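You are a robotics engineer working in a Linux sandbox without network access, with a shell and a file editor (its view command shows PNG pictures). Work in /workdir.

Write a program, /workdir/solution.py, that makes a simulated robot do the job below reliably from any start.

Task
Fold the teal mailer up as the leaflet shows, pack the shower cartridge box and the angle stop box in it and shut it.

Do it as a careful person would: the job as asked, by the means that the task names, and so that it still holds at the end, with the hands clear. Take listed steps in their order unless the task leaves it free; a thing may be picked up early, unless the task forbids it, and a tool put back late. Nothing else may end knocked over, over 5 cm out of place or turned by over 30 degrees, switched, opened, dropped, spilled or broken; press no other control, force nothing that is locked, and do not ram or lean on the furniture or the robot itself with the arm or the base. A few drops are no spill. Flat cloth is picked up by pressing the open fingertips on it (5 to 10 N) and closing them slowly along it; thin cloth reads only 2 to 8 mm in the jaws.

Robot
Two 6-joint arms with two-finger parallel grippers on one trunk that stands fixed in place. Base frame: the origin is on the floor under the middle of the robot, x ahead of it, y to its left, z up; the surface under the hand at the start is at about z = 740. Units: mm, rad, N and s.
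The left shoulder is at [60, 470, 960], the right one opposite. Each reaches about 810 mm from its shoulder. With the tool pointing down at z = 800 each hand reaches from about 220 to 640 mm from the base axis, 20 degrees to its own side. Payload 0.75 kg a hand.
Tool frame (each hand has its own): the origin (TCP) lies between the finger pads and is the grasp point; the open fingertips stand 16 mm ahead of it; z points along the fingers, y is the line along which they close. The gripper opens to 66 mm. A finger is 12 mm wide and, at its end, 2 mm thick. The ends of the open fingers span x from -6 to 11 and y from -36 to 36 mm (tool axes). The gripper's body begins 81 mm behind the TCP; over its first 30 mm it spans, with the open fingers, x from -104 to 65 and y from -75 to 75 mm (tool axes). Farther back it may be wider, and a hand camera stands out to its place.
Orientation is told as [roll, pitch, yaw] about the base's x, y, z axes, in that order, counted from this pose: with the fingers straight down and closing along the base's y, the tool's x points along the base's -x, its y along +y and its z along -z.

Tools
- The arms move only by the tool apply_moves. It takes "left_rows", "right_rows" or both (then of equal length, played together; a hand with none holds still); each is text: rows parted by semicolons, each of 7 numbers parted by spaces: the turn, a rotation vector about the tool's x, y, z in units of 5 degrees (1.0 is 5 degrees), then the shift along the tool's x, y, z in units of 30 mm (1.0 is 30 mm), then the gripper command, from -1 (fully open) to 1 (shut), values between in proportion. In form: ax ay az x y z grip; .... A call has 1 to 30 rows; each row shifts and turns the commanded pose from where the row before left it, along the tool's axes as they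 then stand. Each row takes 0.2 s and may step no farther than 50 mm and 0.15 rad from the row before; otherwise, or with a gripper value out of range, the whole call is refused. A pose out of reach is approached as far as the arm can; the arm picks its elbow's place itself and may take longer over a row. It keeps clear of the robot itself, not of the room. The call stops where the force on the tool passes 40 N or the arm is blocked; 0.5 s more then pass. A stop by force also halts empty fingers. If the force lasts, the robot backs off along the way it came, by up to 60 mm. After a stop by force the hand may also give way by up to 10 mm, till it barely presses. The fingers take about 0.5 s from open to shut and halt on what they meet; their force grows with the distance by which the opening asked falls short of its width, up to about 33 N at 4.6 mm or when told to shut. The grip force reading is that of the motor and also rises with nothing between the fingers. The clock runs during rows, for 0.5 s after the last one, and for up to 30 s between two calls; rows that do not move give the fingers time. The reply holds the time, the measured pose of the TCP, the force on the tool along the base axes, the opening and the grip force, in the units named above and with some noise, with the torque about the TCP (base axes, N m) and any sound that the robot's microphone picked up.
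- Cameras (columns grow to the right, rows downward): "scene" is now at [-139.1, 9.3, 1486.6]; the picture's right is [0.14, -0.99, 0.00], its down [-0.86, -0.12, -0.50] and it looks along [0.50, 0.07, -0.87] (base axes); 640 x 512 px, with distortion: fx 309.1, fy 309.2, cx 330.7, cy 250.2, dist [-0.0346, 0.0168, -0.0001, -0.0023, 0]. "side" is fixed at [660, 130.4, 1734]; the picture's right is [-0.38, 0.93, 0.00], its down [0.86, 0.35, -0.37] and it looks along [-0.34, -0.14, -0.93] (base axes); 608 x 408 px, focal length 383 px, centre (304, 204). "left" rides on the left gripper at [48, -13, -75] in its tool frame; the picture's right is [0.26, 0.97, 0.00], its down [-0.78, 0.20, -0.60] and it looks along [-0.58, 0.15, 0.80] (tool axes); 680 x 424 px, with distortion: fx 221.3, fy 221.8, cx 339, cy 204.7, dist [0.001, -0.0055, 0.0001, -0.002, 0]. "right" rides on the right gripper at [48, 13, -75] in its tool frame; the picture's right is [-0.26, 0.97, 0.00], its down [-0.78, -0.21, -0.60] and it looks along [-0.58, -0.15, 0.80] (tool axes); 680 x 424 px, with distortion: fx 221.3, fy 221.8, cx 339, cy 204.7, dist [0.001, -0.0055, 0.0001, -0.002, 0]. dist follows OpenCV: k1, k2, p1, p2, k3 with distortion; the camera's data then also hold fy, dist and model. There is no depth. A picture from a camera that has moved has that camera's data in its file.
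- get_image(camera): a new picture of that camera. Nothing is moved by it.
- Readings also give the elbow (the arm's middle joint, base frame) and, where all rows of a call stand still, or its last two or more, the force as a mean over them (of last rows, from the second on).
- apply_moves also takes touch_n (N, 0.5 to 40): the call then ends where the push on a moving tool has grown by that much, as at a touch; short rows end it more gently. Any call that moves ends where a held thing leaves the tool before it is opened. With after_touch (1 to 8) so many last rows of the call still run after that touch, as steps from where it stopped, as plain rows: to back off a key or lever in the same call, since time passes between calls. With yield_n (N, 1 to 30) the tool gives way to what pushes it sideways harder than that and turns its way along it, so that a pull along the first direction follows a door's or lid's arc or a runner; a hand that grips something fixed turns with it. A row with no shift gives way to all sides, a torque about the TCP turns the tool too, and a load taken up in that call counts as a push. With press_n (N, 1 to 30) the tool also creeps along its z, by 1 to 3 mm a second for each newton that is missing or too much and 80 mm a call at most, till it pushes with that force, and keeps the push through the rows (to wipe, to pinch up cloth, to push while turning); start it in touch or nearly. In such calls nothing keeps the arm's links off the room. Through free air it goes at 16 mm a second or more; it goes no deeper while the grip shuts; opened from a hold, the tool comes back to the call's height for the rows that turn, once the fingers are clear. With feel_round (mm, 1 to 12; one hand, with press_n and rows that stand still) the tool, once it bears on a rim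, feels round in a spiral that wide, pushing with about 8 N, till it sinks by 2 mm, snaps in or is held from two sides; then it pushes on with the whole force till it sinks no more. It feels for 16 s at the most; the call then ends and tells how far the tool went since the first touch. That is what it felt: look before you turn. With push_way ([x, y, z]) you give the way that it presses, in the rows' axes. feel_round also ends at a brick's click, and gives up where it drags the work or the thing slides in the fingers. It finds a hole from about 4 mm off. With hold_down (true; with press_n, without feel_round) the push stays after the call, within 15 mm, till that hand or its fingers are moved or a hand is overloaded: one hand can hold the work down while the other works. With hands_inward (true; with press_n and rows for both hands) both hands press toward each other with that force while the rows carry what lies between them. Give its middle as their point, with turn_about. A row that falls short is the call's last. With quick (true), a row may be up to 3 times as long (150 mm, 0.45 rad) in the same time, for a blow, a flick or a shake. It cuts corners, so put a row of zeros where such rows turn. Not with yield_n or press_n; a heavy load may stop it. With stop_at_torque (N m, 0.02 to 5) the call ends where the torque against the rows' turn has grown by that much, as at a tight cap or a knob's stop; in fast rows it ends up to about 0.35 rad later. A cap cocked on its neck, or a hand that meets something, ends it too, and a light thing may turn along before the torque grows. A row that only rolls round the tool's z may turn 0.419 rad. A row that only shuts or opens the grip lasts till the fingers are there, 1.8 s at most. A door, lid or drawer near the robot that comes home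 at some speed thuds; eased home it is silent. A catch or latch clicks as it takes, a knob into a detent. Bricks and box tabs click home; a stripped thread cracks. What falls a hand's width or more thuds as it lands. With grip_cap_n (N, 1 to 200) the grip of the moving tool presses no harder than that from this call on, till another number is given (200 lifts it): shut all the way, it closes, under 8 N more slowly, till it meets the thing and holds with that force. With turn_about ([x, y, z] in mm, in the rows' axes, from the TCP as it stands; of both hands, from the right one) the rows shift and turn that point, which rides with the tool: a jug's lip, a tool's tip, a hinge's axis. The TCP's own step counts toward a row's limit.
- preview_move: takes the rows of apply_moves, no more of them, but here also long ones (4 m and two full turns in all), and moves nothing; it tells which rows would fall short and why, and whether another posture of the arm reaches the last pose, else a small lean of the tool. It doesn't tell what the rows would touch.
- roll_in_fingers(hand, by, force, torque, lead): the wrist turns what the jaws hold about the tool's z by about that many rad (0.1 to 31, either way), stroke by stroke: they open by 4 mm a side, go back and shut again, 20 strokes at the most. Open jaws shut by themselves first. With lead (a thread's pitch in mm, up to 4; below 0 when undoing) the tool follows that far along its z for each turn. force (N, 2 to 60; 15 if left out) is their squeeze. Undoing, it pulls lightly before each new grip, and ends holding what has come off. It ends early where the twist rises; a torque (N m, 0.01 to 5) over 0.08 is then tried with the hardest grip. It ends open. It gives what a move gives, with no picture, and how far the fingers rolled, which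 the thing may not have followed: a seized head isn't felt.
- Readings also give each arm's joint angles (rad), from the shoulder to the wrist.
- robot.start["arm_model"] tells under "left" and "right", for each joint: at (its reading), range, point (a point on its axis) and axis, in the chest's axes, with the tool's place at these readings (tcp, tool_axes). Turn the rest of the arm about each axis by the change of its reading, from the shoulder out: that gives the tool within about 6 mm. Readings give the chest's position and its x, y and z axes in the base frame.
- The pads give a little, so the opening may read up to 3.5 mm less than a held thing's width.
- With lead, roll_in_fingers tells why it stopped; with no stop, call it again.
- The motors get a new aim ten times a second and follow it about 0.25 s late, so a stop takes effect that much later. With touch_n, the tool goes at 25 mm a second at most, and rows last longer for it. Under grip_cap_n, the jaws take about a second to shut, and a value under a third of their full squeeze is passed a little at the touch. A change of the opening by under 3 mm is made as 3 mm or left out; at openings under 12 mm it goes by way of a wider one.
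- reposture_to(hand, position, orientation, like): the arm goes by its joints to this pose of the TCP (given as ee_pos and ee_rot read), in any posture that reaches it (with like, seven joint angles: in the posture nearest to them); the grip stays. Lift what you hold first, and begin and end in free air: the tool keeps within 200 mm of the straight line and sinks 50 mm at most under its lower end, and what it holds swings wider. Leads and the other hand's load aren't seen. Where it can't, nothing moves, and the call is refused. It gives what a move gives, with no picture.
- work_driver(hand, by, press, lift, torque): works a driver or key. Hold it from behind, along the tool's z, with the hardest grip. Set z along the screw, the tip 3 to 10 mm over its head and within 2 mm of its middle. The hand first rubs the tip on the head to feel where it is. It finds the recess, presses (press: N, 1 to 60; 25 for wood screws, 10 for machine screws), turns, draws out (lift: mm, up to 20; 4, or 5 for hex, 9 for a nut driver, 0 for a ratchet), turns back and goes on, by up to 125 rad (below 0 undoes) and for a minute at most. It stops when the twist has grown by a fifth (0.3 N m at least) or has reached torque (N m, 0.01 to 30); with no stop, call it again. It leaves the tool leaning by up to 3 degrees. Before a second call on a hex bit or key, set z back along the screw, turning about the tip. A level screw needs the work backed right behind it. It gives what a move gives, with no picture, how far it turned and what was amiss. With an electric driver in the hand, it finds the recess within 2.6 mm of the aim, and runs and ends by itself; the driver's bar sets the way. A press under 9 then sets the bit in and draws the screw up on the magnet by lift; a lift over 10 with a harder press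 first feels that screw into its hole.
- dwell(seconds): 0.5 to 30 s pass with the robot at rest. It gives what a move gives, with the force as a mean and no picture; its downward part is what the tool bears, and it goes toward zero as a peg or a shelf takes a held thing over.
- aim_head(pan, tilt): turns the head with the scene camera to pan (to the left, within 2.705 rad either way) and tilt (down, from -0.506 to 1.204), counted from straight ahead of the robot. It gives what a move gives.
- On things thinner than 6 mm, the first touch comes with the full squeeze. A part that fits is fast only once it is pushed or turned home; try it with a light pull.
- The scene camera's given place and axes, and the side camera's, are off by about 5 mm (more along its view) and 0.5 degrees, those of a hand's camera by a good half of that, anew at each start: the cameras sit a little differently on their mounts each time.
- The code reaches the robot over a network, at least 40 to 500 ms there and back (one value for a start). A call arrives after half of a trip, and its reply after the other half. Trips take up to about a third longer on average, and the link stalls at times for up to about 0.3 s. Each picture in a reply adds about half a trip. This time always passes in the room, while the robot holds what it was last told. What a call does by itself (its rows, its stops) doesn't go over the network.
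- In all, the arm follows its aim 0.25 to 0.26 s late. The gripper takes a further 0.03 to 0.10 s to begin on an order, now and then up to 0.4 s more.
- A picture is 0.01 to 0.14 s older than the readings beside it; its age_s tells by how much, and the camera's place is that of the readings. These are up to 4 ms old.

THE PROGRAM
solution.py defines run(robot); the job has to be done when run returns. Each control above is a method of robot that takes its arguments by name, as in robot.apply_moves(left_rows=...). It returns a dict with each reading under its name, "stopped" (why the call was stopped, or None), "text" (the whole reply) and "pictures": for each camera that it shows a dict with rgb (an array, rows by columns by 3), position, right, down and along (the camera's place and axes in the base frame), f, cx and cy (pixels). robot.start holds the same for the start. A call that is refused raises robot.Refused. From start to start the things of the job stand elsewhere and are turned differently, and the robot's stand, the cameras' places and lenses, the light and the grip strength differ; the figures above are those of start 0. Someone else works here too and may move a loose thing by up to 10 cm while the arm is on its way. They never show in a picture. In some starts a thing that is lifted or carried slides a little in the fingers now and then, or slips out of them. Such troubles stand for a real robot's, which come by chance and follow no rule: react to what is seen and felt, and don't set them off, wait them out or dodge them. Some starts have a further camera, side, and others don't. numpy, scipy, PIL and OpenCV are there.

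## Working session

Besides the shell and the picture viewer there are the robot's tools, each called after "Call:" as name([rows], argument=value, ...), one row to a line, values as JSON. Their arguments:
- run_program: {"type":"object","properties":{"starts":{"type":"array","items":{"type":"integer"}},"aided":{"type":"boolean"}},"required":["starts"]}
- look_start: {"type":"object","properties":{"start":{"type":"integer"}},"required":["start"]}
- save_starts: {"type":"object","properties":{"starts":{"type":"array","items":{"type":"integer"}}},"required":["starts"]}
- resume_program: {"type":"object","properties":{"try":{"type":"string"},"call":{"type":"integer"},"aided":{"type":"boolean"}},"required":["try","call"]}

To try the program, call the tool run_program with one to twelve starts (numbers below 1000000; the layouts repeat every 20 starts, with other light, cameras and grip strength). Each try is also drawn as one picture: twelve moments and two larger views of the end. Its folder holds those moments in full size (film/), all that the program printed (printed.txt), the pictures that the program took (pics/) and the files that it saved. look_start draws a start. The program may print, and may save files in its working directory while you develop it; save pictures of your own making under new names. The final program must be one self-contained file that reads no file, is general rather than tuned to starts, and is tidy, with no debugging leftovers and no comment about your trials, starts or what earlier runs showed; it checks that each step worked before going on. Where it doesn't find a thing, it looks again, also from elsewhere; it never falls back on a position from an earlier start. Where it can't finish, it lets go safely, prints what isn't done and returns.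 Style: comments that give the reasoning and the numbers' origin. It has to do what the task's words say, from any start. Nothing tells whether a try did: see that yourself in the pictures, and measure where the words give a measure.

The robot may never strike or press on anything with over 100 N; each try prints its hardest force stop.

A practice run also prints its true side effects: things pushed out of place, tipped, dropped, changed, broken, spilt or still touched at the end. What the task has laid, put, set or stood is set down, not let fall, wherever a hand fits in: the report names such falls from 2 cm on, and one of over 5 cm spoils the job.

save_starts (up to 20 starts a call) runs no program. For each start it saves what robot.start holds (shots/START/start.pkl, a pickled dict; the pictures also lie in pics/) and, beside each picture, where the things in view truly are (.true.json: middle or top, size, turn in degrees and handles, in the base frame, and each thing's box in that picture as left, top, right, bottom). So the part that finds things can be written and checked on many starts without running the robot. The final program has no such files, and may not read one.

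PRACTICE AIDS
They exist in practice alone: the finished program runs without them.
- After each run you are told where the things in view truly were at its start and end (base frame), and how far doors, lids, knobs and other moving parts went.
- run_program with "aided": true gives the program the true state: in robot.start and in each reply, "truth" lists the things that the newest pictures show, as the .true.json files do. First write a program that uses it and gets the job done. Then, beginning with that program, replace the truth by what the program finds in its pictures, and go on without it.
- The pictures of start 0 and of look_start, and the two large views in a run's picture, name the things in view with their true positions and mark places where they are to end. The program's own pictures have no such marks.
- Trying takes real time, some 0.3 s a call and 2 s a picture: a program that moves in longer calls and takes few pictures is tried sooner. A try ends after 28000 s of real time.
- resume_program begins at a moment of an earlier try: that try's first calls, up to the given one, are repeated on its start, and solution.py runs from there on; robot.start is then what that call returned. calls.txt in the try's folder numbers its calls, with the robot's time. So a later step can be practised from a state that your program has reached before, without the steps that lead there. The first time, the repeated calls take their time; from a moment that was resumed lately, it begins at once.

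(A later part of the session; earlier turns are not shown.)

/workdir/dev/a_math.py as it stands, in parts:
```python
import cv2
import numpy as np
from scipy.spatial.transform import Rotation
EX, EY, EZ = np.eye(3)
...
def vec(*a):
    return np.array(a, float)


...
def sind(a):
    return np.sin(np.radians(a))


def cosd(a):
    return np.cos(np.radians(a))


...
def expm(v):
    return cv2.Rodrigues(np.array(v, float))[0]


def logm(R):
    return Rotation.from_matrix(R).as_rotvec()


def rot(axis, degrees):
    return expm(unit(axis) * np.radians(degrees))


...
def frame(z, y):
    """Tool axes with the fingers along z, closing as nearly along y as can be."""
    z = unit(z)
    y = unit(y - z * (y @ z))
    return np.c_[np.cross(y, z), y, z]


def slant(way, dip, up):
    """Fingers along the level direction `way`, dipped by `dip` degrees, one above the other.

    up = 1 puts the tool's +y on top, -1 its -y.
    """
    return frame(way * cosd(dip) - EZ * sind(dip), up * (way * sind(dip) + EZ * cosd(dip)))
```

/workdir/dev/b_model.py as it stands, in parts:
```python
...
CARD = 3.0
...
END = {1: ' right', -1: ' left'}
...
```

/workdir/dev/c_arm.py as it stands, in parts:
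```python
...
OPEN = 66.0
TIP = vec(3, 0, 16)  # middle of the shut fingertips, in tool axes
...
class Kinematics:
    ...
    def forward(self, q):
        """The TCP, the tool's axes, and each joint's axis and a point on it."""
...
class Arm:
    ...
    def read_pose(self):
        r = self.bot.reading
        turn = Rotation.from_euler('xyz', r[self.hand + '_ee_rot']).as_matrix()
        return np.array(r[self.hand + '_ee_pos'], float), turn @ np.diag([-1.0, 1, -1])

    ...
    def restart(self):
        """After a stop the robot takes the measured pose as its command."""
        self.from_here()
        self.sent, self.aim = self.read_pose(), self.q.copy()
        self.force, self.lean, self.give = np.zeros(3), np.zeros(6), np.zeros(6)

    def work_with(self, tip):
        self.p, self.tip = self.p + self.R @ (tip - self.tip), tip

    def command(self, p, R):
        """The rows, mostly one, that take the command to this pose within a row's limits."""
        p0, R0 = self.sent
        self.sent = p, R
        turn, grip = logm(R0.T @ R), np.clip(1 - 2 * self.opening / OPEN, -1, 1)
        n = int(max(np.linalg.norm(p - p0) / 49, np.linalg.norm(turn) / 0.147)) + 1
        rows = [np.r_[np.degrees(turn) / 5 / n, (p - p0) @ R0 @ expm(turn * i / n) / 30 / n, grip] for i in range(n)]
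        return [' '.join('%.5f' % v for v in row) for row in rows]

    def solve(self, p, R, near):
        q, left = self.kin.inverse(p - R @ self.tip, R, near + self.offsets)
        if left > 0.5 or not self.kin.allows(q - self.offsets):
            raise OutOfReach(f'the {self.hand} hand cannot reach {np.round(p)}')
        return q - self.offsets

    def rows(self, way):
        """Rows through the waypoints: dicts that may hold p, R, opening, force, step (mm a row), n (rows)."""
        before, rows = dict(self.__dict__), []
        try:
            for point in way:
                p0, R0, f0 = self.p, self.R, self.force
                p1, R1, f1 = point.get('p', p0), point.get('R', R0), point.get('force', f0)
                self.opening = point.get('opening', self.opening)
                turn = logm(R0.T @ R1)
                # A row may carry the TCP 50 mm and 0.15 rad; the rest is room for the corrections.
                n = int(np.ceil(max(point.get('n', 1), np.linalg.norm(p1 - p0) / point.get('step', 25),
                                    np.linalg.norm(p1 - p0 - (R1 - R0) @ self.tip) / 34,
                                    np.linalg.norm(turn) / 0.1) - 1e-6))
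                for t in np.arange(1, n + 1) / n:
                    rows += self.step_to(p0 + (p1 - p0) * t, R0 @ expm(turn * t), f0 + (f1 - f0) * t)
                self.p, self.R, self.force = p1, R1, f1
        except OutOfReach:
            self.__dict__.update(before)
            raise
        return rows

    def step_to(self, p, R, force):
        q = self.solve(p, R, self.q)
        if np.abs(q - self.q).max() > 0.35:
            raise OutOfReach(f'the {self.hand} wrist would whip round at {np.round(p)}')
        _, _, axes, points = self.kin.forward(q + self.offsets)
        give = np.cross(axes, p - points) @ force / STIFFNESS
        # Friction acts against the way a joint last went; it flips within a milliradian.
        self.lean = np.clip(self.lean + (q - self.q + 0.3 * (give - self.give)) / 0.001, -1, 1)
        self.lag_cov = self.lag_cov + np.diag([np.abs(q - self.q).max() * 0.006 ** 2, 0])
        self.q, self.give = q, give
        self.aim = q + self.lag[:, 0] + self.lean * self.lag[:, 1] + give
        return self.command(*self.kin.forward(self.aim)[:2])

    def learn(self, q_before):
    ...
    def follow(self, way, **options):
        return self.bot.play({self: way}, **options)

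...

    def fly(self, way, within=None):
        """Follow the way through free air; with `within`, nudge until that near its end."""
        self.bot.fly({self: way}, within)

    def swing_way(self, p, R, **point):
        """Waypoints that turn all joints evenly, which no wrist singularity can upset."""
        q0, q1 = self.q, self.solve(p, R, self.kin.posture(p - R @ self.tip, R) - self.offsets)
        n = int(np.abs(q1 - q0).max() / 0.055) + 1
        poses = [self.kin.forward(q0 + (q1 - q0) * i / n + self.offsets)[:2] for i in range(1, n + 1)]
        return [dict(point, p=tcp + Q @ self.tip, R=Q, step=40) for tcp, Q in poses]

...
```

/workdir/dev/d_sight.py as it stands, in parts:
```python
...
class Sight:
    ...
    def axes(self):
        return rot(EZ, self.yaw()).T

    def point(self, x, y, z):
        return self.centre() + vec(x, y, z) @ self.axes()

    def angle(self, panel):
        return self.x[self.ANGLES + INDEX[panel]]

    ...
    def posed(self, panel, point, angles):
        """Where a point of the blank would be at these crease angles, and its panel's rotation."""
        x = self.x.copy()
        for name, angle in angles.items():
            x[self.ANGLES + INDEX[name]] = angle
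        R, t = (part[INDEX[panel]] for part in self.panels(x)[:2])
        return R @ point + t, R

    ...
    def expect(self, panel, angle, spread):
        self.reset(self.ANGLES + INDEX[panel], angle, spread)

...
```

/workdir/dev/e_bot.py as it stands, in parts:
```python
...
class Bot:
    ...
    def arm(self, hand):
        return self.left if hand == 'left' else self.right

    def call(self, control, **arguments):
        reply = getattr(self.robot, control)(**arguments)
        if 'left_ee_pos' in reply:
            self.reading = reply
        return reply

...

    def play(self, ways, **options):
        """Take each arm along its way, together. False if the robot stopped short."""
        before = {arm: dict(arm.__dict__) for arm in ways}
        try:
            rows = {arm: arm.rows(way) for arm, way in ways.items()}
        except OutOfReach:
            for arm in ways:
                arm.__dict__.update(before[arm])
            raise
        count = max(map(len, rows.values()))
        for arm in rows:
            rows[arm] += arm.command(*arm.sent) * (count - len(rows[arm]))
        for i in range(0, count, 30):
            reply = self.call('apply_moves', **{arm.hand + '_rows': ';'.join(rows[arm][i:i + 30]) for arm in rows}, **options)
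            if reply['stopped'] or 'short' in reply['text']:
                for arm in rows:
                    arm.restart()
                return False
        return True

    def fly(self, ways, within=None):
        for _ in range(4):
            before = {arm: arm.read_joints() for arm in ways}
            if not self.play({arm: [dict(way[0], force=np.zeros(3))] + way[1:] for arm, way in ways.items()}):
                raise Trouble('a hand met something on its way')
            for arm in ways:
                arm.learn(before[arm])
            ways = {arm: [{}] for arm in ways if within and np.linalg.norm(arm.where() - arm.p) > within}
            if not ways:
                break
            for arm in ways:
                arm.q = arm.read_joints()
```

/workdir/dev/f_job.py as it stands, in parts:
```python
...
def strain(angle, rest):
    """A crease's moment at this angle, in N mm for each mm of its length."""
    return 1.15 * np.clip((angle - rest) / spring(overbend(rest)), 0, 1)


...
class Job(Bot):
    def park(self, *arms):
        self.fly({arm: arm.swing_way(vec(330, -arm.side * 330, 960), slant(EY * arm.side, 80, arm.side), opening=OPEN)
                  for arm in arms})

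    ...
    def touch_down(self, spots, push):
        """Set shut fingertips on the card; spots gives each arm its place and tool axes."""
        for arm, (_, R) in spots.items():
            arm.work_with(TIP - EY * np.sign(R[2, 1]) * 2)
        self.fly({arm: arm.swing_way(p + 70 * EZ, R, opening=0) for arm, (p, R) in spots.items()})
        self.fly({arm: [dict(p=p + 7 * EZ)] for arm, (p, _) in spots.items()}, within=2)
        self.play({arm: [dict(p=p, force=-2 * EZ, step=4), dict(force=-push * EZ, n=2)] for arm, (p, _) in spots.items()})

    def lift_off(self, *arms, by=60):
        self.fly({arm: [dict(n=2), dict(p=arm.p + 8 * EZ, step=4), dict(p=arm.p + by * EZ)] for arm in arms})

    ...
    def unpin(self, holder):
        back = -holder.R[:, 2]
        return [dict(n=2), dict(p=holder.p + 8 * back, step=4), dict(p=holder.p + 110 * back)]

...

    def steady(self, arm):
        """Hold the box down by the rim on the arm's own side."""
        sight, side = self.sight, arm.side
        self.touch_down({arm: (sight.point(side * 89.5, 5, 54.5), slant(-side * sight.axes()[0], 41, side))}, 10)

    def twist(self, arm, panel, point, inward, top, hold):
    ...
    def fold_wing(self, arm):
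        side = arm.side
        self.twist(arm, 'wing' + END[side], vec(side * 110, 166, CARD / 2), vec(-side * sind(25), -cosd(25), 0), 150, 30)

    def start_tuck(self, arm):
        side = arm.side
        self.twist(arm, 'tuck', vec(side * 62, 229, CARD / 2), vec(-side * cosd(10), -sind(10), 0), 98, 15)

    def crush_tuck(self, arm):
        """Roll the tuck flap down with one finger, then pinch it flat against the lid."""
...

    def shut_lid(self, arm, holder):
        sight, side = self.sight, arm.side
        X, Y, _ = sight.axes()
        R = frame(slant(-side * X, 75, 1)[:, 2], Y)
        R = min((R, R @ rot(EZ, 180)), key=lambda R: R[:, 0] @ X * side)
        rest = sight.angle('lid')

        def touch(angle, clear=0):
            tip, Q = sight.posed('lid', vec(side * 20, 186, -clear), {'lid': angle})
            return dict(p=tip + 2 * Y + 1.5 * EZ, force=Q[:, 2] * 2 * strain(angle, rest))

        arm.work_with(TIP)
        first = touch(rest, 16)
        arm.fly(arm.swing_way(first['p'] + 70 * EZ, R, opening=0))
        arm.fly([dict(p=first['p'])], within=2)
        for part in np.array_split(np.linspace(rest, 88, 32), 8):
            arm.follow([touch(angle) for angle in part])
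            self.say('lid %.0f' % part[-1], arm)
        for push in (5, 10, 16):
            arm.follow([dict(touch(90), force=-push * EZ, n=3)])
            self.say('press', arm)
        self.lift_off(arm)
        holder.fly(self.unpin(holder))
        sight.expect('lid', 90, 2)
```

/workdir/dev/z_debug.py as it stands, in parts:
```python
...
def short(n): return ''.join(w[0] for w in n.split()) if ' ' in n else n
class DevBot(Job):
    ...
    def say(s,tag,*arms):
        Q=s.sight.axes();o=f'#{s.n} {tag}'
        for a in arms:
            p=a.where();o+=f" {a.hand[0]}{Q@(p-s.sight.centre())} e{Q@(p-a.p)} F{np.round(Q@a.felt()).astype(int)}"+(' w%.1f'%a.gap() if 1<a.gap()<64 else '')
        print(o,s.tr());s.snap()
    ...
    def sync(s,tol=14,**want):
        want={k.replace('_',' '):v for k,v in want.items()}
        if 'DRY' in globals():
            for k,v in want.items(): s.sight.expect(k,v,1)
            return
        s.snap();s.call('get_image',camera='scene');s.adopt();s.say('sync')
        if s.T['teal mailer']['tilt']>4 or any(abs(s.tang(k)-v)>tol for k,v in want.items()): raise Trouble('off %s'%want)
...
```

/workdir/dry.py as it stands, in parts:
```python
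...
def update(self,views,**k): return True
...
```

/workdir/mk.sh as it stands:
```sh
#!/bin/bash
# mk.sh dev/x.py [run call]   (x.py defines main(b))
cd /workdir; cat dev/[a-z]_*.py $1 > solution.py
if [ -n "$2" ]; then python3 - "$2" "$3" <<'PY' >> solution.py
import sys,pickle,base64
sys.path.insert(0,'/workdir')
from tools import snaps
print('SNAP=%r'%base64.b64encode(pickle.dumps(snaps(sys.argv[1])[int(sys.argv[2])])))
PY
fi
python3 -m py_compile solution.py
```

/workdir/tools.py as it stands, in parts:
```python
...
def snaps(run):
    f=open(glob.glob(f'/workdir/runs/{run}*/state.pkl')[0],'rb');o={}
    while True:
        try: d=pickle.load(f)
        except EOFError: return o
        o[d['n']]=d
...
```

Call:
resume_program(try="045_start5", call=279, aided=true)

```text
start 5: the program ran to its end; ended at 1173 s after 116 calls; force stops 0; side effects: none; picture: runs/046_start5/film.png
truly, at the start (base frame, mm): teal mailer middle [402.0, -22.0, 741.0], turned -88.0 degrees; shower cartridge box middle [488.0, 238.0, 757.0], turned -36.0 degrees; teal mailer inside top [406.0, -22.0, 743.0], turned -88.0 degrees; angle stop box middle [405.0, -358.0, 756.0], turned 173.0 degrees; teal mailer right inner wall middle [407.0, -198.0, 741.0], turned to 0.0 degrees (shut 90.0, open 0.0); teal mailer left front ear middle [323.0, 88.0, 741.0], turned to -0.0 degrees (shut 90.0, open 0.0); teal mailer right wall top middle [406.0, -170.0, 741.0], turned to -0.0 degrees (shut 90.0, open 0.0); teal mailer right outer wall middle [405.0, -141.0, 741.0], turned to -0.0 degrees (shut 90.0, open 0.0); teal mailer right front ear middle [330.0, -137.0, 741.0], turned to -0.0 degrees (shut 90.0, open 0.0); teal mailer left wall top middle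 [398.0, 126.0, 741.0], turned to -0.0 degrees (shut 90.0, open 0.0); teal mailer left inner wall middle [397.0, 154.0, 741.0], turned to 0.0 degrees (shut 90.0, open 0.0); teal mailer left outer wall middle [398.0, 97.0, 741.0], turned to -0.0 degrees (shut 90.0, open 0.0); teal mailer right back ear middle [481.0, -132.0, 741.0], turned to 0.0 degrees (shut 90.0, open 0.0); teal mailer front wall middle [325.0, -24.0, 741.0], turned to 0.0 degrees (shut 90.0, open 0.0); teal mailer left back ear middle [474.0, 92.0, 741.0], turned to 0.0 degrees (shut 90.0, open 0.0); teal mailer right lid wing middle [558.0, -118.0, 741.0], turned to 0.0 degrees (shut 90.0, open 0.0)
truly, at the end (base frame, mm): teal mailer middle [346.0, -20.0, 741.0], turned -91.0 degrees; shower cartridge box middle [350.0, 22.0, 760.0], turned 90.0 degrees; teal mailer inside top [350.0, -20.0, 743.0], turned -91.0 degrees; angle stop box middle [348.0, -64.0, 759.0], turned 1.0 degrees; teal mailer right lid wing middle [348.0, -103.0, 819.0], turned to 87.9 degrees (shut 90.0, open 0.0); teal mailer right wall top middle [345.0, -110.0, 792.0], turned to 94.5 degrees (shut 90.0, open 0.0); teal mailer right outer wall middle [345.0, -113.0, 767.0], turned to 89.5 degrees (shut 90.0, open 0.0); teal mailer right inner wall middle [345.0, -106.0, 767.0], turned to 84.7 degrees (shut 90.0, open 0.0); teal mailer right back ear middle [373.0, -110.0, 765.0], turned to 89.4 degrees (shut 90.0, open 0.0); teal mailer left lid wing middle [350.0, 63.0, 819.0], turned to 85.9 degrees (shut 90.0, open 0.0); teal mailer left wall top middle [347.0, 70.0, 793.0], turned to 82.6 degrees (shut 90.0, open 0.0); teal mailer left outer wall middle [347.0, 74.0, 767.0], turned to 89.5 degrees (shut 90.0,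 open 0.0); teal mailer left front ear middle [317.0, 71.0, 766.0], turned to 89.4 degrees (shut 90.0, open 0.0); teal mailer left inner wall middle [347.0, 67.0, 769.0], turned to 96.6 degrees (shut 90.0, open 0.0); teal mailer tuck flap middle [318.0, -20.0, 851.0], turned to 101.4 degrees (shut 90.0, open 0.0); teal mailer left back ear middle [376.0, 70.0, 765.0], turned to 89.4 degrees (shut 90.0, open 0.0)
truly, parts that move: teal mailer right inner wall turns from 90 (shut) to 0 (open) degrees: 0 at the start, 0 to 98 on the way, 84.7 at the end; teal mailer left front ear turns from 90 (shut) to 0 (open) degrees: -0 at the start, -0 to 92.4 on the way, 89.4 at the end; teal mailer right wall top turns from 90 (shut) to 0 (open) degrees: -0 at the start, -0 to 94.8 on the way, 94.5 at the end; teal mailer right outer wall turns from 90 (shut) to 0 (open) degrees: -0 at the start, -0 to 90.5 on the way, 89.5 at the end; teal mailer right front ear turns from 90 (shut) to 0 (open) degrees: -0 at the start, -0 to -0 on the way, -0 at the end; teal mailer left wall top turns from 90 (shut) to 0 (open) degrees: -0 at the start, -0 to 98.9 on the way, 82.6 at the end; teal mailer left inner wall turns from 90 (shut) to 0 (open) degrees: 0 at the start, 0 to 111.4 on the way, 96.6 at the end; teal mailer left outer wall turns from 90 (shut) to 0 (open) degrees: -0 at the start, -0.1 to 90.6 on the way, 89.5 at the end
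91
#344 twist 121 l[-65.5  30.7 116.7] e[2.  1.  0.2] F[-5 -2  0] w1.8 wl=120
#345 twist 150 l[-55.4  40.2 117.1] e[2.3 0.6 0.8] F[-9 -5  0] w1.9 ber=90 back=90 wl=148 lid=-3 tuck=-25 M=(345 -19 742 y-91 t0)
#347 back l[-82.6  25.  116.9] e[ 1.6 -0.8  0.2] F[ 4  1 -1] w1.8 back=89 wl=84 lid=-1 tuck=-4 M=(345 -19 741 y-91 t0)
#348 free wl=83
#349 sync 
#354 gripped l[-61.   57.8 178.6] e[ 1.   0.9 -0.3] F[-1 -2  1] w1.8 
#355 twist 28 l[-60.8  40.9 176.2] e[ 1.2 -1.7 -0. ] F[ 2  2 -2] w1.9 lid=2 tuck=23 M=(345 -19 742 y-91 t0)
#356 twist 63 l[-61.1  28.5 165.3] e[ 0.9 -2.4  0.4] F[0 0 3] w1.9 tuck=58 M=(345 -19 741 y-91 t0)
#357 twist 98 l[-61.2  26.1 149.2] e[ 0.8 -1.7  0.2] F[-4 -3  3] w1.9 lid=1 tuck=94 M=(345 -19 742 y-91 t0)
#359 back l[-60.2  33.4 168.6] e[ 1.8 -0.3 -0.5] F[1 0 0] w1.8 back=90 lid=0 tuck=50 M=(346 -20 741 y-92 t0)
#360 free 
#361 sync 
#368 tuck 79 l[-35.2  50.2 158.1] e[-0.2 -1.5 -2.9] F[0 1 5] w61.1 lid=3 tuck=79
#369 tuck 112 l[-35.4  48.1 142.1] e[-0.4  0.4 -1.2] F[5 4 4] w52.5 tuck=112
#370 tuck 145 l[-35.5  45.5 135. ] e[-0.5  3.2  6. ] F[-7 -5  5] w20.5 back=89 lid=0 tuck=137
#371 pinched l[-34.5  52.3 129.1] e[0.5 3.4 5.9] F[-6 -5  4] w5.3 tuck=172
#372 held l[-34.1  53.  129.1] e[0.9 4.  5.9] F[-3 -2  7] w5.4 
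#374 free lid=1 tuck=104
#375 sync 
#380 lid 10 l[-22.7  45.9 135. ] e[-2.7  3.5 -1.7] F[ 4  6 -1] back=92 lid=9
#381 lid 21 l[-22.7  28.1 130.7] e[-2.7  1.6 -2.2] F[ 5  7 -1] lid=19
#382 lid 32 l[-22.9  15.  124.7] e[-2.9  3.3 -1.3] F[6 8 0] lid=28
#383 lid 43 l[-23.    6.8 120.4] e[-3.   8.1  3.9] F[5 8 2] ir=87 rr=92 wl=85 lid=34 M=(345 -20 741 y-91 t0)
#384 lid 54 l[-23.2   3.1 118.3] e[-3.2 15.5 13.8] F[2 6 1] ir=85 rr=95 wr=85 lid=36 M=(344 -20 742 y-91 t0)
#385 lid 66 l[-22.3 -20.6  91.5] e[-2.3  0.3  0.8] F[0 3 4] wr=88 wl=88 lid=61 M=(343 -19 741 y-91 t0)
#386 lid 77 l[-20.5 -19.7  88. ] e[-0.5  6.9 12.6] F[-3  2 16] rl=83 front=89 lid=63 tuck=102
#387 lid 88 l[-17.3 -15.5  86.1] e[ 2.7 13.7 26.7] F[-8 -1 24] front=88 lid=64 tuck=100 M=(343 -20 741 y-91 t0)
#388 press l[-17.2 -13.7  85.3] e[ 2.8 15.6 28.9] F[-8 -1 30] front=86 lid=67 tuck=95
#389 press l[-17.3 -13.2  84.9] e[ 2.7 16.2 28.5] F[-6  0 31] front=85 lid=68 tuck=93
#390 press l[-17.  -13.3  84.5] e[ 3.  16.  28.1] F[-6  1 37] 
#395 sync rr=94 ber=89 front=89 back=91 wl=86 lid=49 tuck=101 M=(346 -20 741 y-91 t0)
END 395 ir=85 fel=89 rr=94 or=90 fer=89 rl=83 il=97 ol=90 ber=89 front=89 bel=89 wr=88 back=91 wl=86 lid=49 tuck=101 M=(346 -20 741 y-91 t0)
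```

```bash
cd /workdir; head -32 runs/046_start5/printed.txt
```

```text
#284 gripped l[-255.9  128.9   15.3] e[ 0.4 -2.7 -4.7] F[1 1 0] w39.2 
#285 lifted l[-255.7  127.1  104.8] e[ 0.7 -4.5 -5.2] F[ 1  0 -3] w35.5 
#291 over l[-32.6   0.6  63.8] e[-1.6 -0.4 -4.2] F[ 7  3 -2] w35.5 M=(353 -17 741 y-92 t0)
#292 low l[-30.8   0.8  35.8] e[ 0.2 -0.2  0.8] F[0 0 1] w35.5 
#293 down l[-32.1   2.2  23.4] e[-1.1  1.2 -0.6] F[1 0 2] w35.5 M=(353 -17 742 y-92 t0)
#294 let go l[-32.5   3.3  23.3] e[-1.5  2.3 -0.7] F[-3 -2 -1] w43.5 front=89 lid=-1 M=(347 -16 741 y-93 t0)
#295 out l[-188.4  -10.   134. ] e[ 1.6 -0.   4. ] F[ 4  2 -1] w43.5 wl=63 lid=0 M=(348 -15 741 y-92 t0)
#298 sync 
shower cartridge box [-40.2   3.6  20. ] 181.0 0
#302 gripped r[341.7  66.8  15.8] e[ 0.9 -2.2 -2.2] F[0 0 2] w43.7 
#303 lifted r[342.3  68.3 107. ] e[ 1.5 -0.7 -1. ] F[-1 -1 -3] w43.7 
#309 over r[44.2  1.4 65.4] e[ 0.2  0.4 -0.6] F[-2  1 -4] w43.7 
#310 low r[45.8  0.9 33.6] e[ 1.8 -0.1  0.6] F[0 0 1] w43.7 
#311 down r[44.4  2.5 23.9] e[0.4 1.5 1.9] F[0 1 7] w43.7 
#312 let go r[44.2  1.6 22.1] e[0.2 0.6 0.1] F[-2  1 -1] w51.7 ir=97 M=(346 -19 741 y-91 t0)
#313 out r[184.8 -11.9 132.7] e[-5.2 -1.9  2.7] F[-5  2 -2] w51.7 wl=64
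#316 sync 
angle stop box [43.9  3.8 19. ] 91.0 0
#327 gripped r[110.   51.5 115.5] e[ 0.  -1.1 -0.5] F[-5  4  0] w1.8 fel=90 front=90 wl=66 M=(347 -19 742 y-91 t0)
#328 twist 47 r[101.4  32.5 115.6] e[ 0.3 -0.2 -0.8] F[ 2  0 -1] w1.8 fel=89 wr=45 lid=-1 M=(346 -19 742 y-92 t0)
#329 twist 99 r[ 77.5  24.5 116. ] e[-0.3 -1.1 -0.5] F[ 5 -2  2] w1.8 wr=97 M=(346 -20 741 y-92 t0)
#330 twist 150 r[ 57.4  39.5 116.3] e[-0.4  0.2  0. ] F[ 9 -4  3] w1.9 wr=147 lid=-2 tuck=-24 M=(346 -19 741 y-92 t0)
#332 back r[ 83.9  24.7 115.9] e[-0.4 -0.6 -0.6] F[-6  2 -1] w1.8 wr=84 lid=-1 tuck=-9
#333 free 
#334 sync 
#342 gripped l[-91.5  29.3 116.4] e[ 1.8  1.2 -0.2] F[ 0 -2  1] w1.8 ber=90
#343 twist 92 l[-79.1  26.2 116.8] e[2.  0.5 0.1] F[-3 -4  2] w1.8 ber=89 wl=91
#344 twist 121 l[-65.5  30.7 116.7] e[2.  1.  0.2] F[-5 -2  0] w1.8 wl=120
#345 twist 150 l[-55.4  40.2 117.1] e[2.3 0.6 0.8] F[-9 -5  0] w1.9 ber=90 back=90 wl=148 lid=-3 tuck=-25 M=(345 -19 742 y-91 t0)
#347 back l[-82.6  25.  116.9] e[ 1.6 -0.8  0.2] F[ 4  1 -1] w1.8 back=89 wl=84 lid=-1 tuck=-4 M=(345 -19 741 y-91 t0)
#348 free wl=83
#349 sync 
```

```bash
cd /workdir; python3 - <<'E'
s=open('/workdir/dev/f_job.py').read()
s=s.replace("vec(side * 110, 166, CARD / 2), vec(-side * sind(25), -cosd(25), 0), 150, 30)","vec(side * 113, 170, CARD / 2), vec(-side * sind(25), -cosd(25), 0), 159, 30)")
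s=s[:s.index("    def shut_lid")]+'''    def shut_lid(self, arm, holder):
        """One finger pushes the lid down; the other bends the tuck flap in behind the front wall."""
        sight, side = self.sight, arm.side
        X, Y, _ = sight.axes()
        R = frame(slant(-side * X, 75, 1)[:, 2], Y)
        R = min((R, R @ rot(EZ, 180)), key=lambda R: R[:, 0] @ X * side)
        rest = sight.angle('lid')

        def touch(angle, clear=0):
            reach = np.interp(angle, (20, 55, 68, 72, 86), (75, 66, 52, 52, 86))
            tip, Q = sight.posed('lid', vec(side * 28, 102.6 + reach, -clear), {'lid': angle})
            guide = sight.posed('tuck', vec(0, 220, 0), {'lid': angle, 'tuck': 118})[0]
            opening = min((tip - guide) @ Y + np.interp(angle, (30, 52, 70, 78), (40, 0, 0, 18)), OPEN)
            return dict(p=tip - Y * opening / 2 + 1.5 * EZ, opening=opening, force=Q[:, 2] * 160 / reach * strain(angle, rest))

        arm.work_with(TIP)
        first = touch(rest, 9)
        arm.fly(arm.swing_way(first['p'] + 70 * EZ, R, opening=OPEN))
        arm.fly([dict(p=first['p'])], within=2)
        for part in np.array_split(np.linspace(rest, 88, 40), 10):
            arm.follow([touch(angle) for angle in part])
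            self.say('lid %.0f' % part[-1], arm)
        for push in (5, 10, 16):
            arm.follow([dict(touch(90), force=-push * EZ, n=3)])
            self.say('press', arm)
        self.lift_off(arm)
        holder.fly(self.unpin(holder))
        sight.expect('lid', 90, 2)
'''
s=s.replace('''    def steady(self, arm):
        """Hold the box down by the rim on the arm's own side."""
        sight, side = self.sight, arm.side
        self.touch_down({arm: (sight.point(side * 89.5, 5, 54.5), slant(-side * sight.axes()[0], 41, side))}, 10)
''','''    def steady(self, arm, x, push):
        """Hold the box down by the rim on the arm's own side."""
        sight, side = self.sight, arm.side
        self.touch_down({arm: (sight.point(side * x, 5, 54), slant(-side * sight.axes()[0], 41, side))}, push)
        self.say('steady', arm)
''')
open('/workdir/dev/f_job.py','w').write(s)
E
cat > dev/x17.py <<'E'
def main(b):
    S=b.sight;L,R=b.arms
    b.S['verbose']=0
    for A,H in ((R,L),(L,R)):
        b.steady(H,84,14);b.fold_wing(A);b.sync(**{'wing'+END[A.side]:90})
        H.fly(b.unpin(H))
        if A is R: b.park(L,R)
    b.steady(R,90,10)
    b.start_tuck(L);b.sync(tuck=52)
    b.crush_tuck(L);b.sync(tuck=105)
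    b.shut_lid(L,R)
    b.park(L,R);b.sync()
E
./mk.sh dev/x17.py 046 316; python3 dry.py 5 2>&1 | cut -c1-220
```

```text
   ** CLOSE 325 ['fold_wing:1127', 'twist:1116'] {'right tuck': -2}
   ** CLOSE 327 ['fold_wing:1127', 'twist:1119'] {'right tuck': -2}
   ** CLOSE 329 ['main:1273'] {'left finger in flight rim left': 10, 'left finger in flight inner left': 11}
dry ok ['TROUBLE the left hand cannot reach [389.  33. 860.]', 'END 338 ir=97 fel=89 rr=82 or=90 fer=89 rl=82 il=97 ol=90 ber=89 front=89 bel=89 wr=1 back=89 wl=64 M=(346 -19 741 y-91 t0)']
```

```bash
cd /workdir; sed -i 's/vec(-side \* sind(25), -cosd(25), 0), 159, 30)/vec(-side * sind(20), -cosd(20), 0), 159, 30)/' dev/f_job.py; ./mk.sh dev/x17.py 046 316; python3 dry.py 5 2>&1 | cut -c1-220
```

```text
   ** CLOSE 325 ['fold_wing:1127', 'twist:1116'] {'right tuck': -5}
   ** CLOSE 327 ['fold_wing:1127', 'twist:1119'] {'right tuck': -5}
   ** CLOSE 329 ['main:1273'] {'left finger in flight rim left': 10, 'left finger in flight inner left': 11}
   ** CLOSE 339 ['fold_wing:1127', 'twist:1116'] {'left tuck': -5}
   ** CLOSE 341 ['fold_wing:1127', 'twist:1119'] {'left tuck': -5}
   ** CLOSE 342 ['fold_wing:1127', 'twist:1121'] {'left finger in flight wing left': 10}
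   ** CLOSE 343 ['main:1273'] {'right finger in flight rim right': 10, 'right finger in flight inner right': 11}
   ** CLOSE 375 ['main:1278', 'shut_lid:1183'] {'left tuck': 9}
   ** CLOSE 376 ['main:1278', 'shut_lid:1183'] {'left tuck': -5}
   ** CLOSE 377 ['main:1278', 'shut_lid:1183'] {'left tuck': -7}
   ** CLOSE 378 ['main:1278', 'shut_lid:1183'] {'left tuck': 6}
   ** CLOSE 379 ['main:1278', 'shut_lid:1186'] {'left tuck': 3}
   ** CLOSE 380 ['main:1278', 'shut_lid:1186'] {'left tuck': -3}
   ** CLOSE 381 ['main:1278', 'shut_lid:1186'] {'left tuck': -8, 'left wing left': 4}
   ** CLOSE 382 ['shut_lid:1188', 'lift_off:717'] {'left tuck': 8}
   ** CLOSE 383 ['main:1278', 'shut_lid:1189'] {'right finger in flight rim right': 11}
dry ok ['END 385 ir=97 fel=89 rr=82 or=90 fer=89 rl=82 il=97 ol=90 ber=89 front=89 bel=89 wr=1 back=89 wl=64 M=(346 -19 741 y-91 t0)']
```

Call:
resume_program(try="046_start5", call=316, aided=true)

```text
start 5: the program ran to its end; ended at 1186 s after 82 calls; force stops 0; side effects: none; picture: runs/047_start5/film.png
truly, at the start (base frame, mm): teal mailer middle [402.0, -22.0, 741.0], turned -88.0 degrees; shower cartridge box middle [488.0, 238.0, 757.0], turned -36.0 degrees; teal mailer inside top [406.0, -22.0, 743.0], turned -88.0 degrees; angle stop box middle [405.0, -358.0, 756.0], turned 173.0 degrees; teal mailer right inner wall middle [407.0, -198.0, 741.0], turned to 0.0 degrees (shut 90.0, open 0.0); teal mailer left front ear middle [323.0, 88.0, 741.0], turned to -0.0 degrees (shut 90.0, open 0.0); teal mailer right wall top middle [406.0, -170.0, 741.0], turned to -0.0 degrees (shut 90.0, open 0.0); teal mailer right outer wall middle [405.0, -141.0, 741.0], turned to -0.0 degrees (shut 90.0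, open 0.0); teal mailer right front ear middle [330.0, -137.0, 741.0], turned to -0.0 degrees (shut 90.0, open 0.0); teal mailer left wall top middle [398.0, 126.0, 741.0], turned to -0.0 degrees (shut 90.0, open 0.0); teal mailer left inner wall middle [397.0, 154.0, 741.0], turned to 0.0 degrees (shut 90.0, open 0.0); teal mailer left outer wall middle [398.0, 97.0, 741.0], turned to -0.0 degrees (shut 90.0, open 0.0); teal mailer right back ear middle [481.0, -132.0, 741.0], turned to 0.0 degrees (shut 90.0, open 0.0); teal mailer front wall middle [325.0, -24.0, 741.0], turned to 0.0 degrees (shut 90.0, open 0.0); teal mailer left back ear middle [474.0, 92.0, 741.0], turned to 0.0 degrees (shut 90.0, open 0.0); teal mailer right lid wing middle [558.0, -118.0, 741.0], turned to 0.0 degrees (shut 90.0, open 0.0)
truly, at the end (base frame, mm): teal mailer middle [269.0, 5.0, 741.0], turned -99.0 degrees; shower cartridge box middle [282.0, 47.0, 760.0], turned 82.0 degrees; teal mailer inside top [272.0, 5.0, 743.0], turned -99.0 degrees; angle stop box middle [273.0, -41.0, 759.0], turned -5.0 degrees; teal mailer left lid wing middle [316.0, 82.0, 844.0], turned to 87.6 degrees (shut 90.0, open 0.0); teal mailer right lid wing middle [292.0, -82.0, 844.0], turned to 88.5 degrees (shut 90.0, open 0.0); teal mailer left wall top middle [282.0, 95.0, 792.0], turned to 93.8 degrees (shut 90.0, open 0.0); teal mailer left outer wall middle [282.0, 98.0, 767.0], turned to 89.5 degrees (shut 90.0, open 0.0); teal mailer right wall top middle [255.0, -84.0, 792.0], turned to 93.6 degrees (shut 90.0, open 0.0); teal mailer left inner wall middle [281.0, 91.0, 767.0], turned to 85.4 degrees (shut 90.0, open 0.0); teal mailer right back ear middle [284.0, -88.0, 766.0],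 turned to 89.4 degrees (shut 90.0, open 0.0); teal mailer right outer wall middle [255.0, -87.0, 767.0], turned to 89.5 degrees (shut 90.0, open 0.0); teal mailer right inner wall middle [256.0, -80.0, 767.0], turned to 85.6 degrees (shut 90.0, open 0.0); teal mailer tuck flap middle [302.0, 0.0, 895.0], turned to 84.5 degrees (shut 90.0, open 0.0); turned post middle [430.0, -635.0, 805.0], turned -90.0 degrees; teal mailer lid middle [322.0, -3.0, 842.0], turned to -1.3 degrees (shut 90.0, open 0.0)
truly, parts that move: teal mailer right inner wall turns from 90 (shut) to 0 (open) degrees: 0 at the start, 0 to 97.5 on the way, 85.6 at the end; teal mailer left front ear turns from 90 (shut) to 0 (open) degrees: -0 at the start, -0 to 89.4 on the way, 89.4 at the end; teal mailer right wall top turns from 90 (shut) to 0 (open) degrees: -0 at the start, -0 to 95.1 on the way, 93.6 at the end; teal mailer right outer wall turns from 90 (shut) to 0 (open) degrees: -0 at the start, -0 to 89.7 on the way, 89.5 at the end; teal mailer right front ear turns from 90 (shut) to 0 (open) degrees: -0 at the start, -0 to -0 on the way, -0 at the end; teal mailer left wall top turns from 90 (shut) to 0 (open) degrees: -0 at the start, -0 to 95.1 on the way, 93.8 at the end; teal mailer left inner wall turns from 90 (shut) to 0 (open) degrees: 0 at the start, 0 to 96.7 on the way, 85.4 at the end; teal mailer left outer wall turns from 90 (shut) to 0 (open) degrees: -0 at the start, -0 to 89.5 on the way, 89.5 at the end
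56 M=(348 -20 742 y-94 t0)
#362 twist 98 l[-59.4  27.5 150.8] e[ 2.6 -2.   1.5] F[-5 -4  3] w1.9 tuck=93
#364 back l[-59.   34.9 168.9] e[ 3.  -0.9 -0.4] F[ 1 -1  0] w1.8 or=89 back=90 lid=1 tuck=49 M=(348 -21 741 y-94 t0)
#365 free 
#366 sync 
#370 tuck 78 l[-34.   48.3 159.4] e[ 1.  -2.8 -1.8] F[0 2 4] w61.1 or=90 back=89 lid=2 tuck=80
#371 tuck 111 l[-34.   45.8 141.1] e[ 1.  -1.5 -2.1] F[7 5 3] w52.8 or=89 tuck=110
!! 372 apply_moves stopped in row 7 (left hand): the held thing left the tool; the commanded pose is now the measured one 
#372 tuck 145 l[-34.3  44.3 137.1] e[0. 0. 0.] F[2 3 2] w20.5 or=90 ber=90 lid=1 tuck=132 M=(348 -21 742 y-94 t0)
#373 pinched l[-33.6  50.5 131.3] e[1.4 2.  8.2] F[-2 -2  7] w5.1 ber=89 back=90 lid=2 tuck=172 M=(349 -21 741 y-94 t0)
#374 held l[-33.6  50.9 131.1] e[1.4 2.4 8. ] F[-2 -1  8] w5.0 
#376 free lid=1 tuck=104
#377 sync 
#381 lid 8 l[-29.1  15.1 125.3] e[-1.1  1.8 -3.3] F[ 5  6 -1] w60.2 back=91 lid=4 M=(347 -21 741 y-93 t0)
#382 lid 17 l[-27.8  -0.  122.9] e[ 0.2 -0.8 -3.5] F[ 5  6 -1] w63.4 lid=6 M=(337 -20 741 y-91 t0)
#383 lid 26 l[-27.4 -11.9 119.4] e[ 0.6 -1.3 -1.7] F[ 6  6 -1] w63.4 back=92 M=(326 -20 741 y-88 t0)
#384 lid 35 l[-27.8 -16.5 113. ] e[ 0.2 -0.3 -0.8] F[0 2 2] w58.7 ber=90 lid=7 M=(320 -20 742 y-88 t0)
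#385 lid 44 l[-26.4 -18.4 105.9] e[ 1.6 -1.9  0.6] F[0 1 5] w44.6 ber=89 lid=1 tuck=116 M=(305 -21 741 y-87 t0)
!! 386 apply_moves stopped in row 4 (left hand): the held thing left the tool; the commanded pose is now the measured one 
#386 lid 52 l[-27.3 -16.4  94. ] e[0. 0. 0.] F[2 2 0] w30.6 back=91 lid=-3 tuck=140 M=(294 -21 741 y-88 t0)
#387 lid 61 l[-27.1 -22.1  80.7] e[ 0.9 -4.  -3.4] F[0 0 2] w38.1 back=90 lid=0 tuck=126 M=(293 -20 741 y-88 t0)
#388 lid 70 l[-27.7 -23.2  70.5] e[ 0.3 -4.4 -3. ] F[-1  1  8] w44.3 tuck=106
#389 lid 79 l[-28.5 -34.7  71.2] e[-0.5  3.2  2. ] F[2 3 3] w45.1 back=91 lid=1 tuck=107 M=(286 -18 741 y-89 t0)
#390 lid 88 l[-28.1 -34.6  71.6] e[-0.1 12.  12.4] F[-1  2 16] w36.5 back=92 lid=-3 tuck=111 M=(281 -17 741 y-90 t0)
#391 press l[-27.9 -33.9  71.6] e[ 0.1 12.5 15.4] F[-5 -1 20] w35.5 tuck=112
#392 press l[-27.9 -33.   71.3] e[ 0.1 13.4 15.1] F[-2  2 25] w34.9 lid=-4 tuck=113
#393 press l[-28.3 -32.9  71.1] e[-0.3 13.5 14.9] F[-3  1 30] w34.7 
#398 sync ir=86 rr=94 rl=94 il=85 back=89 lid=-1 tuck=84 M=(269 5 741 y-99 t0)
END 398 ir=86 fel=89 rr=94 or=90 fer=89 rl=94 il=85 ol=90 ber=89 front=90 bel=89 wr=88 back=89 wl=88 lid=-1 tuck=84 M=(269 5 741 y-99 t0)
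```

```bash
cd /workdir; head -24 runs/047_start5/printed.txt
```

```text
#322 steady l[-83.8   4.5  51.3] e[ 0.2 -0.5 -2.7] F[ 3  1 15] rl=95 il=84 ol=89 front=90 lid=-1 M=(348 -19 741 y-93 t0)
#325 gripped r[114.   51.7 118.6] e[ 1.  -0.9 -1.4] F[ 3 -1  3] w1.9 wr=0 back=90 lid=0
#326 twist 50 r[103.1  29.1 119.7] e[ 1.1 -0.5 -0.8] F[ 3 -3 -2] w1.8 ol=90 wr=47 lid=-1 M=(348 -19 742 y-93 t0)
#327 twist 104 r[ 74.4  22.2 119.7] e[ 0.1 -1.1 -0.8] F[ 6 -2  0] w1.8 ol=89 wr=101 M=(348 -19 741 y-93 t0)
#328 twist 159 r[ 53.5  42.2 119.9] e[ 0.4 -0.  -0.3] F[10 -5  3] w2.6 ol=90 wr=152 back=89 lid=-4 tuck=-18 M=(347 -19 741 y-93 t0)
#330 back r[ 81.2  21.3 119.9] e[-0.2 -1.1 -0.7] F[-6  2 -2] w1.8 ol=89 wr=89 lid=-1 tuck=-7 M=(347 -18 741 y-93 t0)
#331 free 
#332 sync 
#338 steady r[84.   4.8 51.6] e[-0.  -0.2 -2.4] F[-7  3 14] ir=88 rr=91 or=89 ol=90 M=(347 -18 742 y-93 t0)
#341 gripped l[-94.1  27.4 121.2] e[1.8 0.4 0.2] F[-3 -5  2] w1.8 ir=84 rr=95 wl=63 lid=-2 M=(347 -19 741 y-93 t0)
#342 twist 93 l[-77.6  23.6 121.2] e[ 2.8 -0.2  0. ] F[-4 -3  0] w1.8 wl=92
#343 twist 126 l[-59.5  30.  121.1] e[4.3 0.3 0.2] F[-6 -4  1] w1.9 wl=125
#344 twist 159 l[-49.1  44.  121. ] e[3.9 0.3 0.6] F[-8 -4  2] w2.6 or=90 wl=153 lid=-5 tuck=-19 M=(346 -19 741 y-93 t0)
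#346 back l[-78.7  22.3 121.5] e[ 2.7 -1.5  0.3] F[4 1 1] w1.8 or=89 wl=90 lid=-2 tuck=-8
#347 free or=90 wl=88 lid=-1
#348 sync 
#353 steady r[90.3  3.9 52.6] e[ 0.3 -1.1 -1.4] F[-4  2 11] or=89 wr=88 M=(346 -19 742 y-93 t0)
#359 gripped l[-61.3  61.7 177.9] e[ 0.7  0.8 -0.6] F[3 4 0] w1.8 lid=-2
#360 twist 25 l[-60.4  45.5 176.8] e[ 1.6 -0.5 -0. ] F[1 2 0] w1.9 lid=1 tuck=20 M=(347 -20 742 y-93 t0)
#361 twist 61 l[-59.4  30.9 167. ] e[ 2.6 -2.3  1.2] F[-1  0  3] w1.9 or=90 lid=2 tuck=56 M=(348 -20 742 y-94 t0)
#362 twist 98 l[-59.4  27.5 150.8] e[ 2.6 -2.   1.5] F[-5 -4  3] w1.9 tuck=93
#364 back l[-59.   34.9 168.9] e[ 3.  -0.9 -0.4] F[ 1 -1  0] w1.8 or=89 back=90 lid=1 tuck=49 M=(348 -21 741 y-94 t0)
#365 free 
#366 sync 
```

```bash
cd /workdir; python3 - <<'E'
from tools import *
for n,d in sorted(snaps('047').items()):
    if 353<=n<=386: r=d['bot']['reading'];print(n,r['right_ee_pos'],r['right_ft_force'],r['left_ft_force'],r['time_s'])
print(snaps('047')[372]['bot']['reading']['text'][:900])
E
```

```text
353 [330.9, -115.9, 796.5] [2.2, 3.4, 10.9] [0.4, -1.1, -2.5] 1042.5
359 [330.7, -116.1, 796.5] [2.7, 2.7, 12.1] [3.7, -2.7, 0.0] 1056.4
360 [330.8, -116.4, 796.4] [0.9, 1.4, 11.9] [1.9, -1.5, -0.1] 1059.3
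361 [330.9, -116.5, 796.1] [0.5, 0.5, 13.5] [-0.3, 1.1, 2.6] 1062.0
362 [331.0, -116.7, 796.2] [1.9, 0.3, 13.2] [-4.0, 4.8, 3.0] 1064.6
364 [331.2, -117.5, 796.3] [0.4, 2.2, 12.6] [-0.9, -1.2, -0.1] 1083.7
365 [331.2, -117.5, 796.3] [1.8, 0.3, 11.9] [3.5, -1.9, -3.6] 1085.9
366 [331.2, -117.5, 796.3] [1.8, 0.3, 11.9] [3.5, -1.9, -3.6] 1085.9
370 [331.2, -117.6, 796.3] [0.7, 0.2, 11.7] [1.6, -0.6, 4.1] 1101.6
371 [331.2, -117.6, 796.3] [0.8, 1.5, 12.4] [4.1, -7.0, 3.1] 1103.8
372 [331.3, -117.3, 796.6] [-0.6, -0.3, 2.2] [3.2, -2.6, 2.5] 1106.7
373 [331.5, -117.2, 796.7] [0.8, -0.5, -1.2] [-1.4, 1.7, 7.1] 1108.7
374 [331.6, -117.4, 796.7] [-0.1, 0.3, 1.3] [-0.7, 1.6, 8.4] 1139.5
376 [331.6, -117.4, 796.7] [0.0, -0.5, 0.4] [0.1, 0.7, -2.2] 1142.8
377 [331.6, -117.4, 796.7] [0.0, -0.5, 0.4] [0.1, 0.7, -2.2] 1142.8
381 [331.7, -117.4, 796.8] [0.1, -0.1, -0.4] [6.0, -5.7, -0.8] 1149.1
382 [331.7, -117.4, 796.7] [0.3, 0.1, 0.0] [6.0, -5.2, -0.9] 1151.2
383 [331.7, -117.4, 796.7] [0.3, 0.2, 0.5] [5.6, -6.3, -0.6] 1152.9
384 [331.7, -117.4, 796.7] [0.7, -0.4, -0.1] [1.9, -0.6, 2.3] 1154.6
385 [331.7, -117.5, 796.7] [0.4, 0.4, 0.3] [0.6, -0.5, 4.6] 1156.2
386 [331.7, -117.5, 796.7] [0.2, 0.8, 0.2] [2.3, -2.5, 0.5] 1158.8
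time_s: 1106.7
left_ee_pos: [393.7, 20.5, 888.5]
left_ee_rot: [-0.035, 0.239, 1.445]
left_ft_force: [3.2, -2.6, 2.5]
left_moment: [0.14, 0.09, -0.03]
left_opening: 20.5
left_finger_force: 4.8
left_joint angles: [0.88, 0.663, 0.0, 1.168, 0.166, 1.126, 2.271]
left_elbow: [208.1, 292.0, 1159.9]
right_ee_pos: [331.3, -117.3, 796.6]
right_ee_rot: [0.81, -0.063, 0.08]
right_ft_force: [-0.6, -0.3, 2.2]
right_moment: [-0.04, -0.02, 0.0]
right_opening: 0.0
right_finger_force: 25.6
right_joint angles: [0.649, 0.499, 0.0, 2.126, 1.623, 0.628, -0.909]
right_elbow: [216.1, -352.0, 1195.1]
left joints allow a turn about the tool's z of: [5.236, -0.698]
chest position: [-0.0, 0.0, 960.1]
chest axes: [[1.0, 0.0, 0.0001], [0.0, 1.0, 0.0], [-0.0001, 0.0, 1.0]]
head pan, tilt: [0.04, 0.789]
stopped in row 7 (left hand): the held thing left the tool; the commanded pose is now the measured one
```

```bash
cd /workdir
python3 - <<'E'
s=open('/workdir/dev/c_arm.py').read()
a=s.index("    def command(self, p, R):");b=s.index("    def solve(")
s=s[:a]+'''    def row(self, p, R, opening):
        """The row that takes the command toward this pose, as far as a row may."""
        p0, R0 = self.sent
        turn = logm(R0.T @ R)
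        part = 1 / max(1, np.linalg.norm(p - p0) / 49, np.linalg.norm(turn) / 0.147)
        self.sent = p0 + (p - p0) * part, R0 @ expm(turn * part)
        values = np.r_[np.degrees(turn) / 5 * part, (p - p0) @ R0 / 30 * part, np.clip(1 - 2 * opening / OPEN, -1, 1)]
        return ' '.join('%.5f' % v for v in values)

'''+s[b:]
s=s.replace('''    def rows(self, way):
        """Rows through the waypoints: dicts that may hold p, R, opening, force, step (mm a row), n (rows)."""
        before, rows = dict(self.__dict__), []''','''    def plan(self, way):
        """Commands, one a row, through the waypoints: dicts of p, R, opening, force, step (mm a row), n (rows)."""
        before, commands = dict(self.__dict__), []''')
s=s.replace("rows += self.step_to(p0","commands += self.step_to(p0").replace("            raise\n        return rows","            raise\n        return commands")
s=s.replace('''        self.aim = q + self.lag[:, 0] + self.lean * self.lag[:, 1] + give
        return self.command(*self.kin.forward(self.aim)[:2])
''','''        before, self.aim = self.aim, q + self.lag[:, 0] + self.lean * self.lag[:, 1] + give
        (p0, R0), (p1, R1) = self.kin.forward(before)[:2], self.kin.forward(self.aim)[:2]
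        n = int(max(np.linalg.norm(p1 - p0) / 48, np.linalg.norm(logm(R0.T @ R1)) / 0.145)) + 1
        return [self.command(before + (self.aim - before) * (i + 1) / n) for i in range(n)]

    def command(self, aim):
        return *self.kin.forward(aim)[:2], self.opening
''')
open('/workdir/dev/c_arm.py','w').write(s)
s=open('/workdir/dev/e_bot.py').read()
a=s.index("    def play(");b=s.index("    def fly(")
s=s[:a]+'''    def play(self, ways, **options):
        """Take each arm along its way, together. False if the robot stopped short."""
        before = {arm: dict(arm.__dict__) for arm in ways}
        try:
            plans = {arm: arm.plan(way) for arm, way in ways.items()}
        except OutOfReach:
            for arm in ways:
                arm.__dict__.update(before[arm])
            raise
        count, done = max(map(len, plans.values())), 0
        for _ in range(count):
            rows = {arm.hand + '_rows': ';'.join(arm.row(*plan[min(i, len(plan) - 1)]) for i in range(done, min(done + 30, count)))
                    for arm, plan in plans.items()}
            reply, options = self.call('apply_moves', **rows, **options), {}
            if 'left the tool' in (reply['stopped'] or ''):
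                # Card sliding past a finger counts as a loss. Any stop slackens both arms, so both go on.
                for arm in self.arms:
                    arm.sent = arm.read_pose()
                    plans.setdefault(arm, [arm.command(arm.aim)])
                done += max(int(re.search(r'row (\\d+)', reply['text']).group(1)), 1)
                count = max(count, done + 2) if done < count + 2 else count
            elif reply['stopped'] or 'short' in reply['text']:
                for arm in self.arms:
                    arm.restart()
                return False
            else:
                done += 30
            if done >= count:
                break
        return True

'''+s[b:]
s=s.replace("        for _ in range(count):\n            rows","        for _ in range(count + 3):\n            rows").replace("                count = max(count, done + 2) if done < count + 2 else count\n","                count = max(count, done + 2)\n")
open('/workdir/dev/e_bot.py','w').write(s)
s=open('/workdir/dev/a_math.py').read()
s=s.replace("import cv2\n","import re\n\nimport cv2\n",1)
open('/workdir/dev/a_math.py','w').write(s)
E
cat > dev/x17.py <<'E'
def main(b):
    S=b.sight;L,R=b.arms
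    b.S['verbose']=0
    b.crush_tuck(L);b.sync(tuck=105)
    b.shut_lid(L,R)
    b.park(L,R);b.sync()
E
./mk.sh dev/x17.py 047 366; python3 dry.py 5 2>&1 | cut -c1-220 | tail -3
```

```text
   ** CLOSE 392 ['shut_lid:1206', 'lift_off:735'] {'left tuck': 8}
   ** CLOSE 393 ['main:1290', 'shut_lid:1207'] {'right finger in flight outer right': 11, 'right finger in flight rim right': 10}
dry ok ['END 395 ir=84 fel=89 rr=95 or=89 fer=89 rl=95 il=84 ol=90 ber=89 front=90 bel=89 wr=88 back=90 wl=88 lid=1 tuck=49 M=(348 -21 741 y-94 t0)']
```

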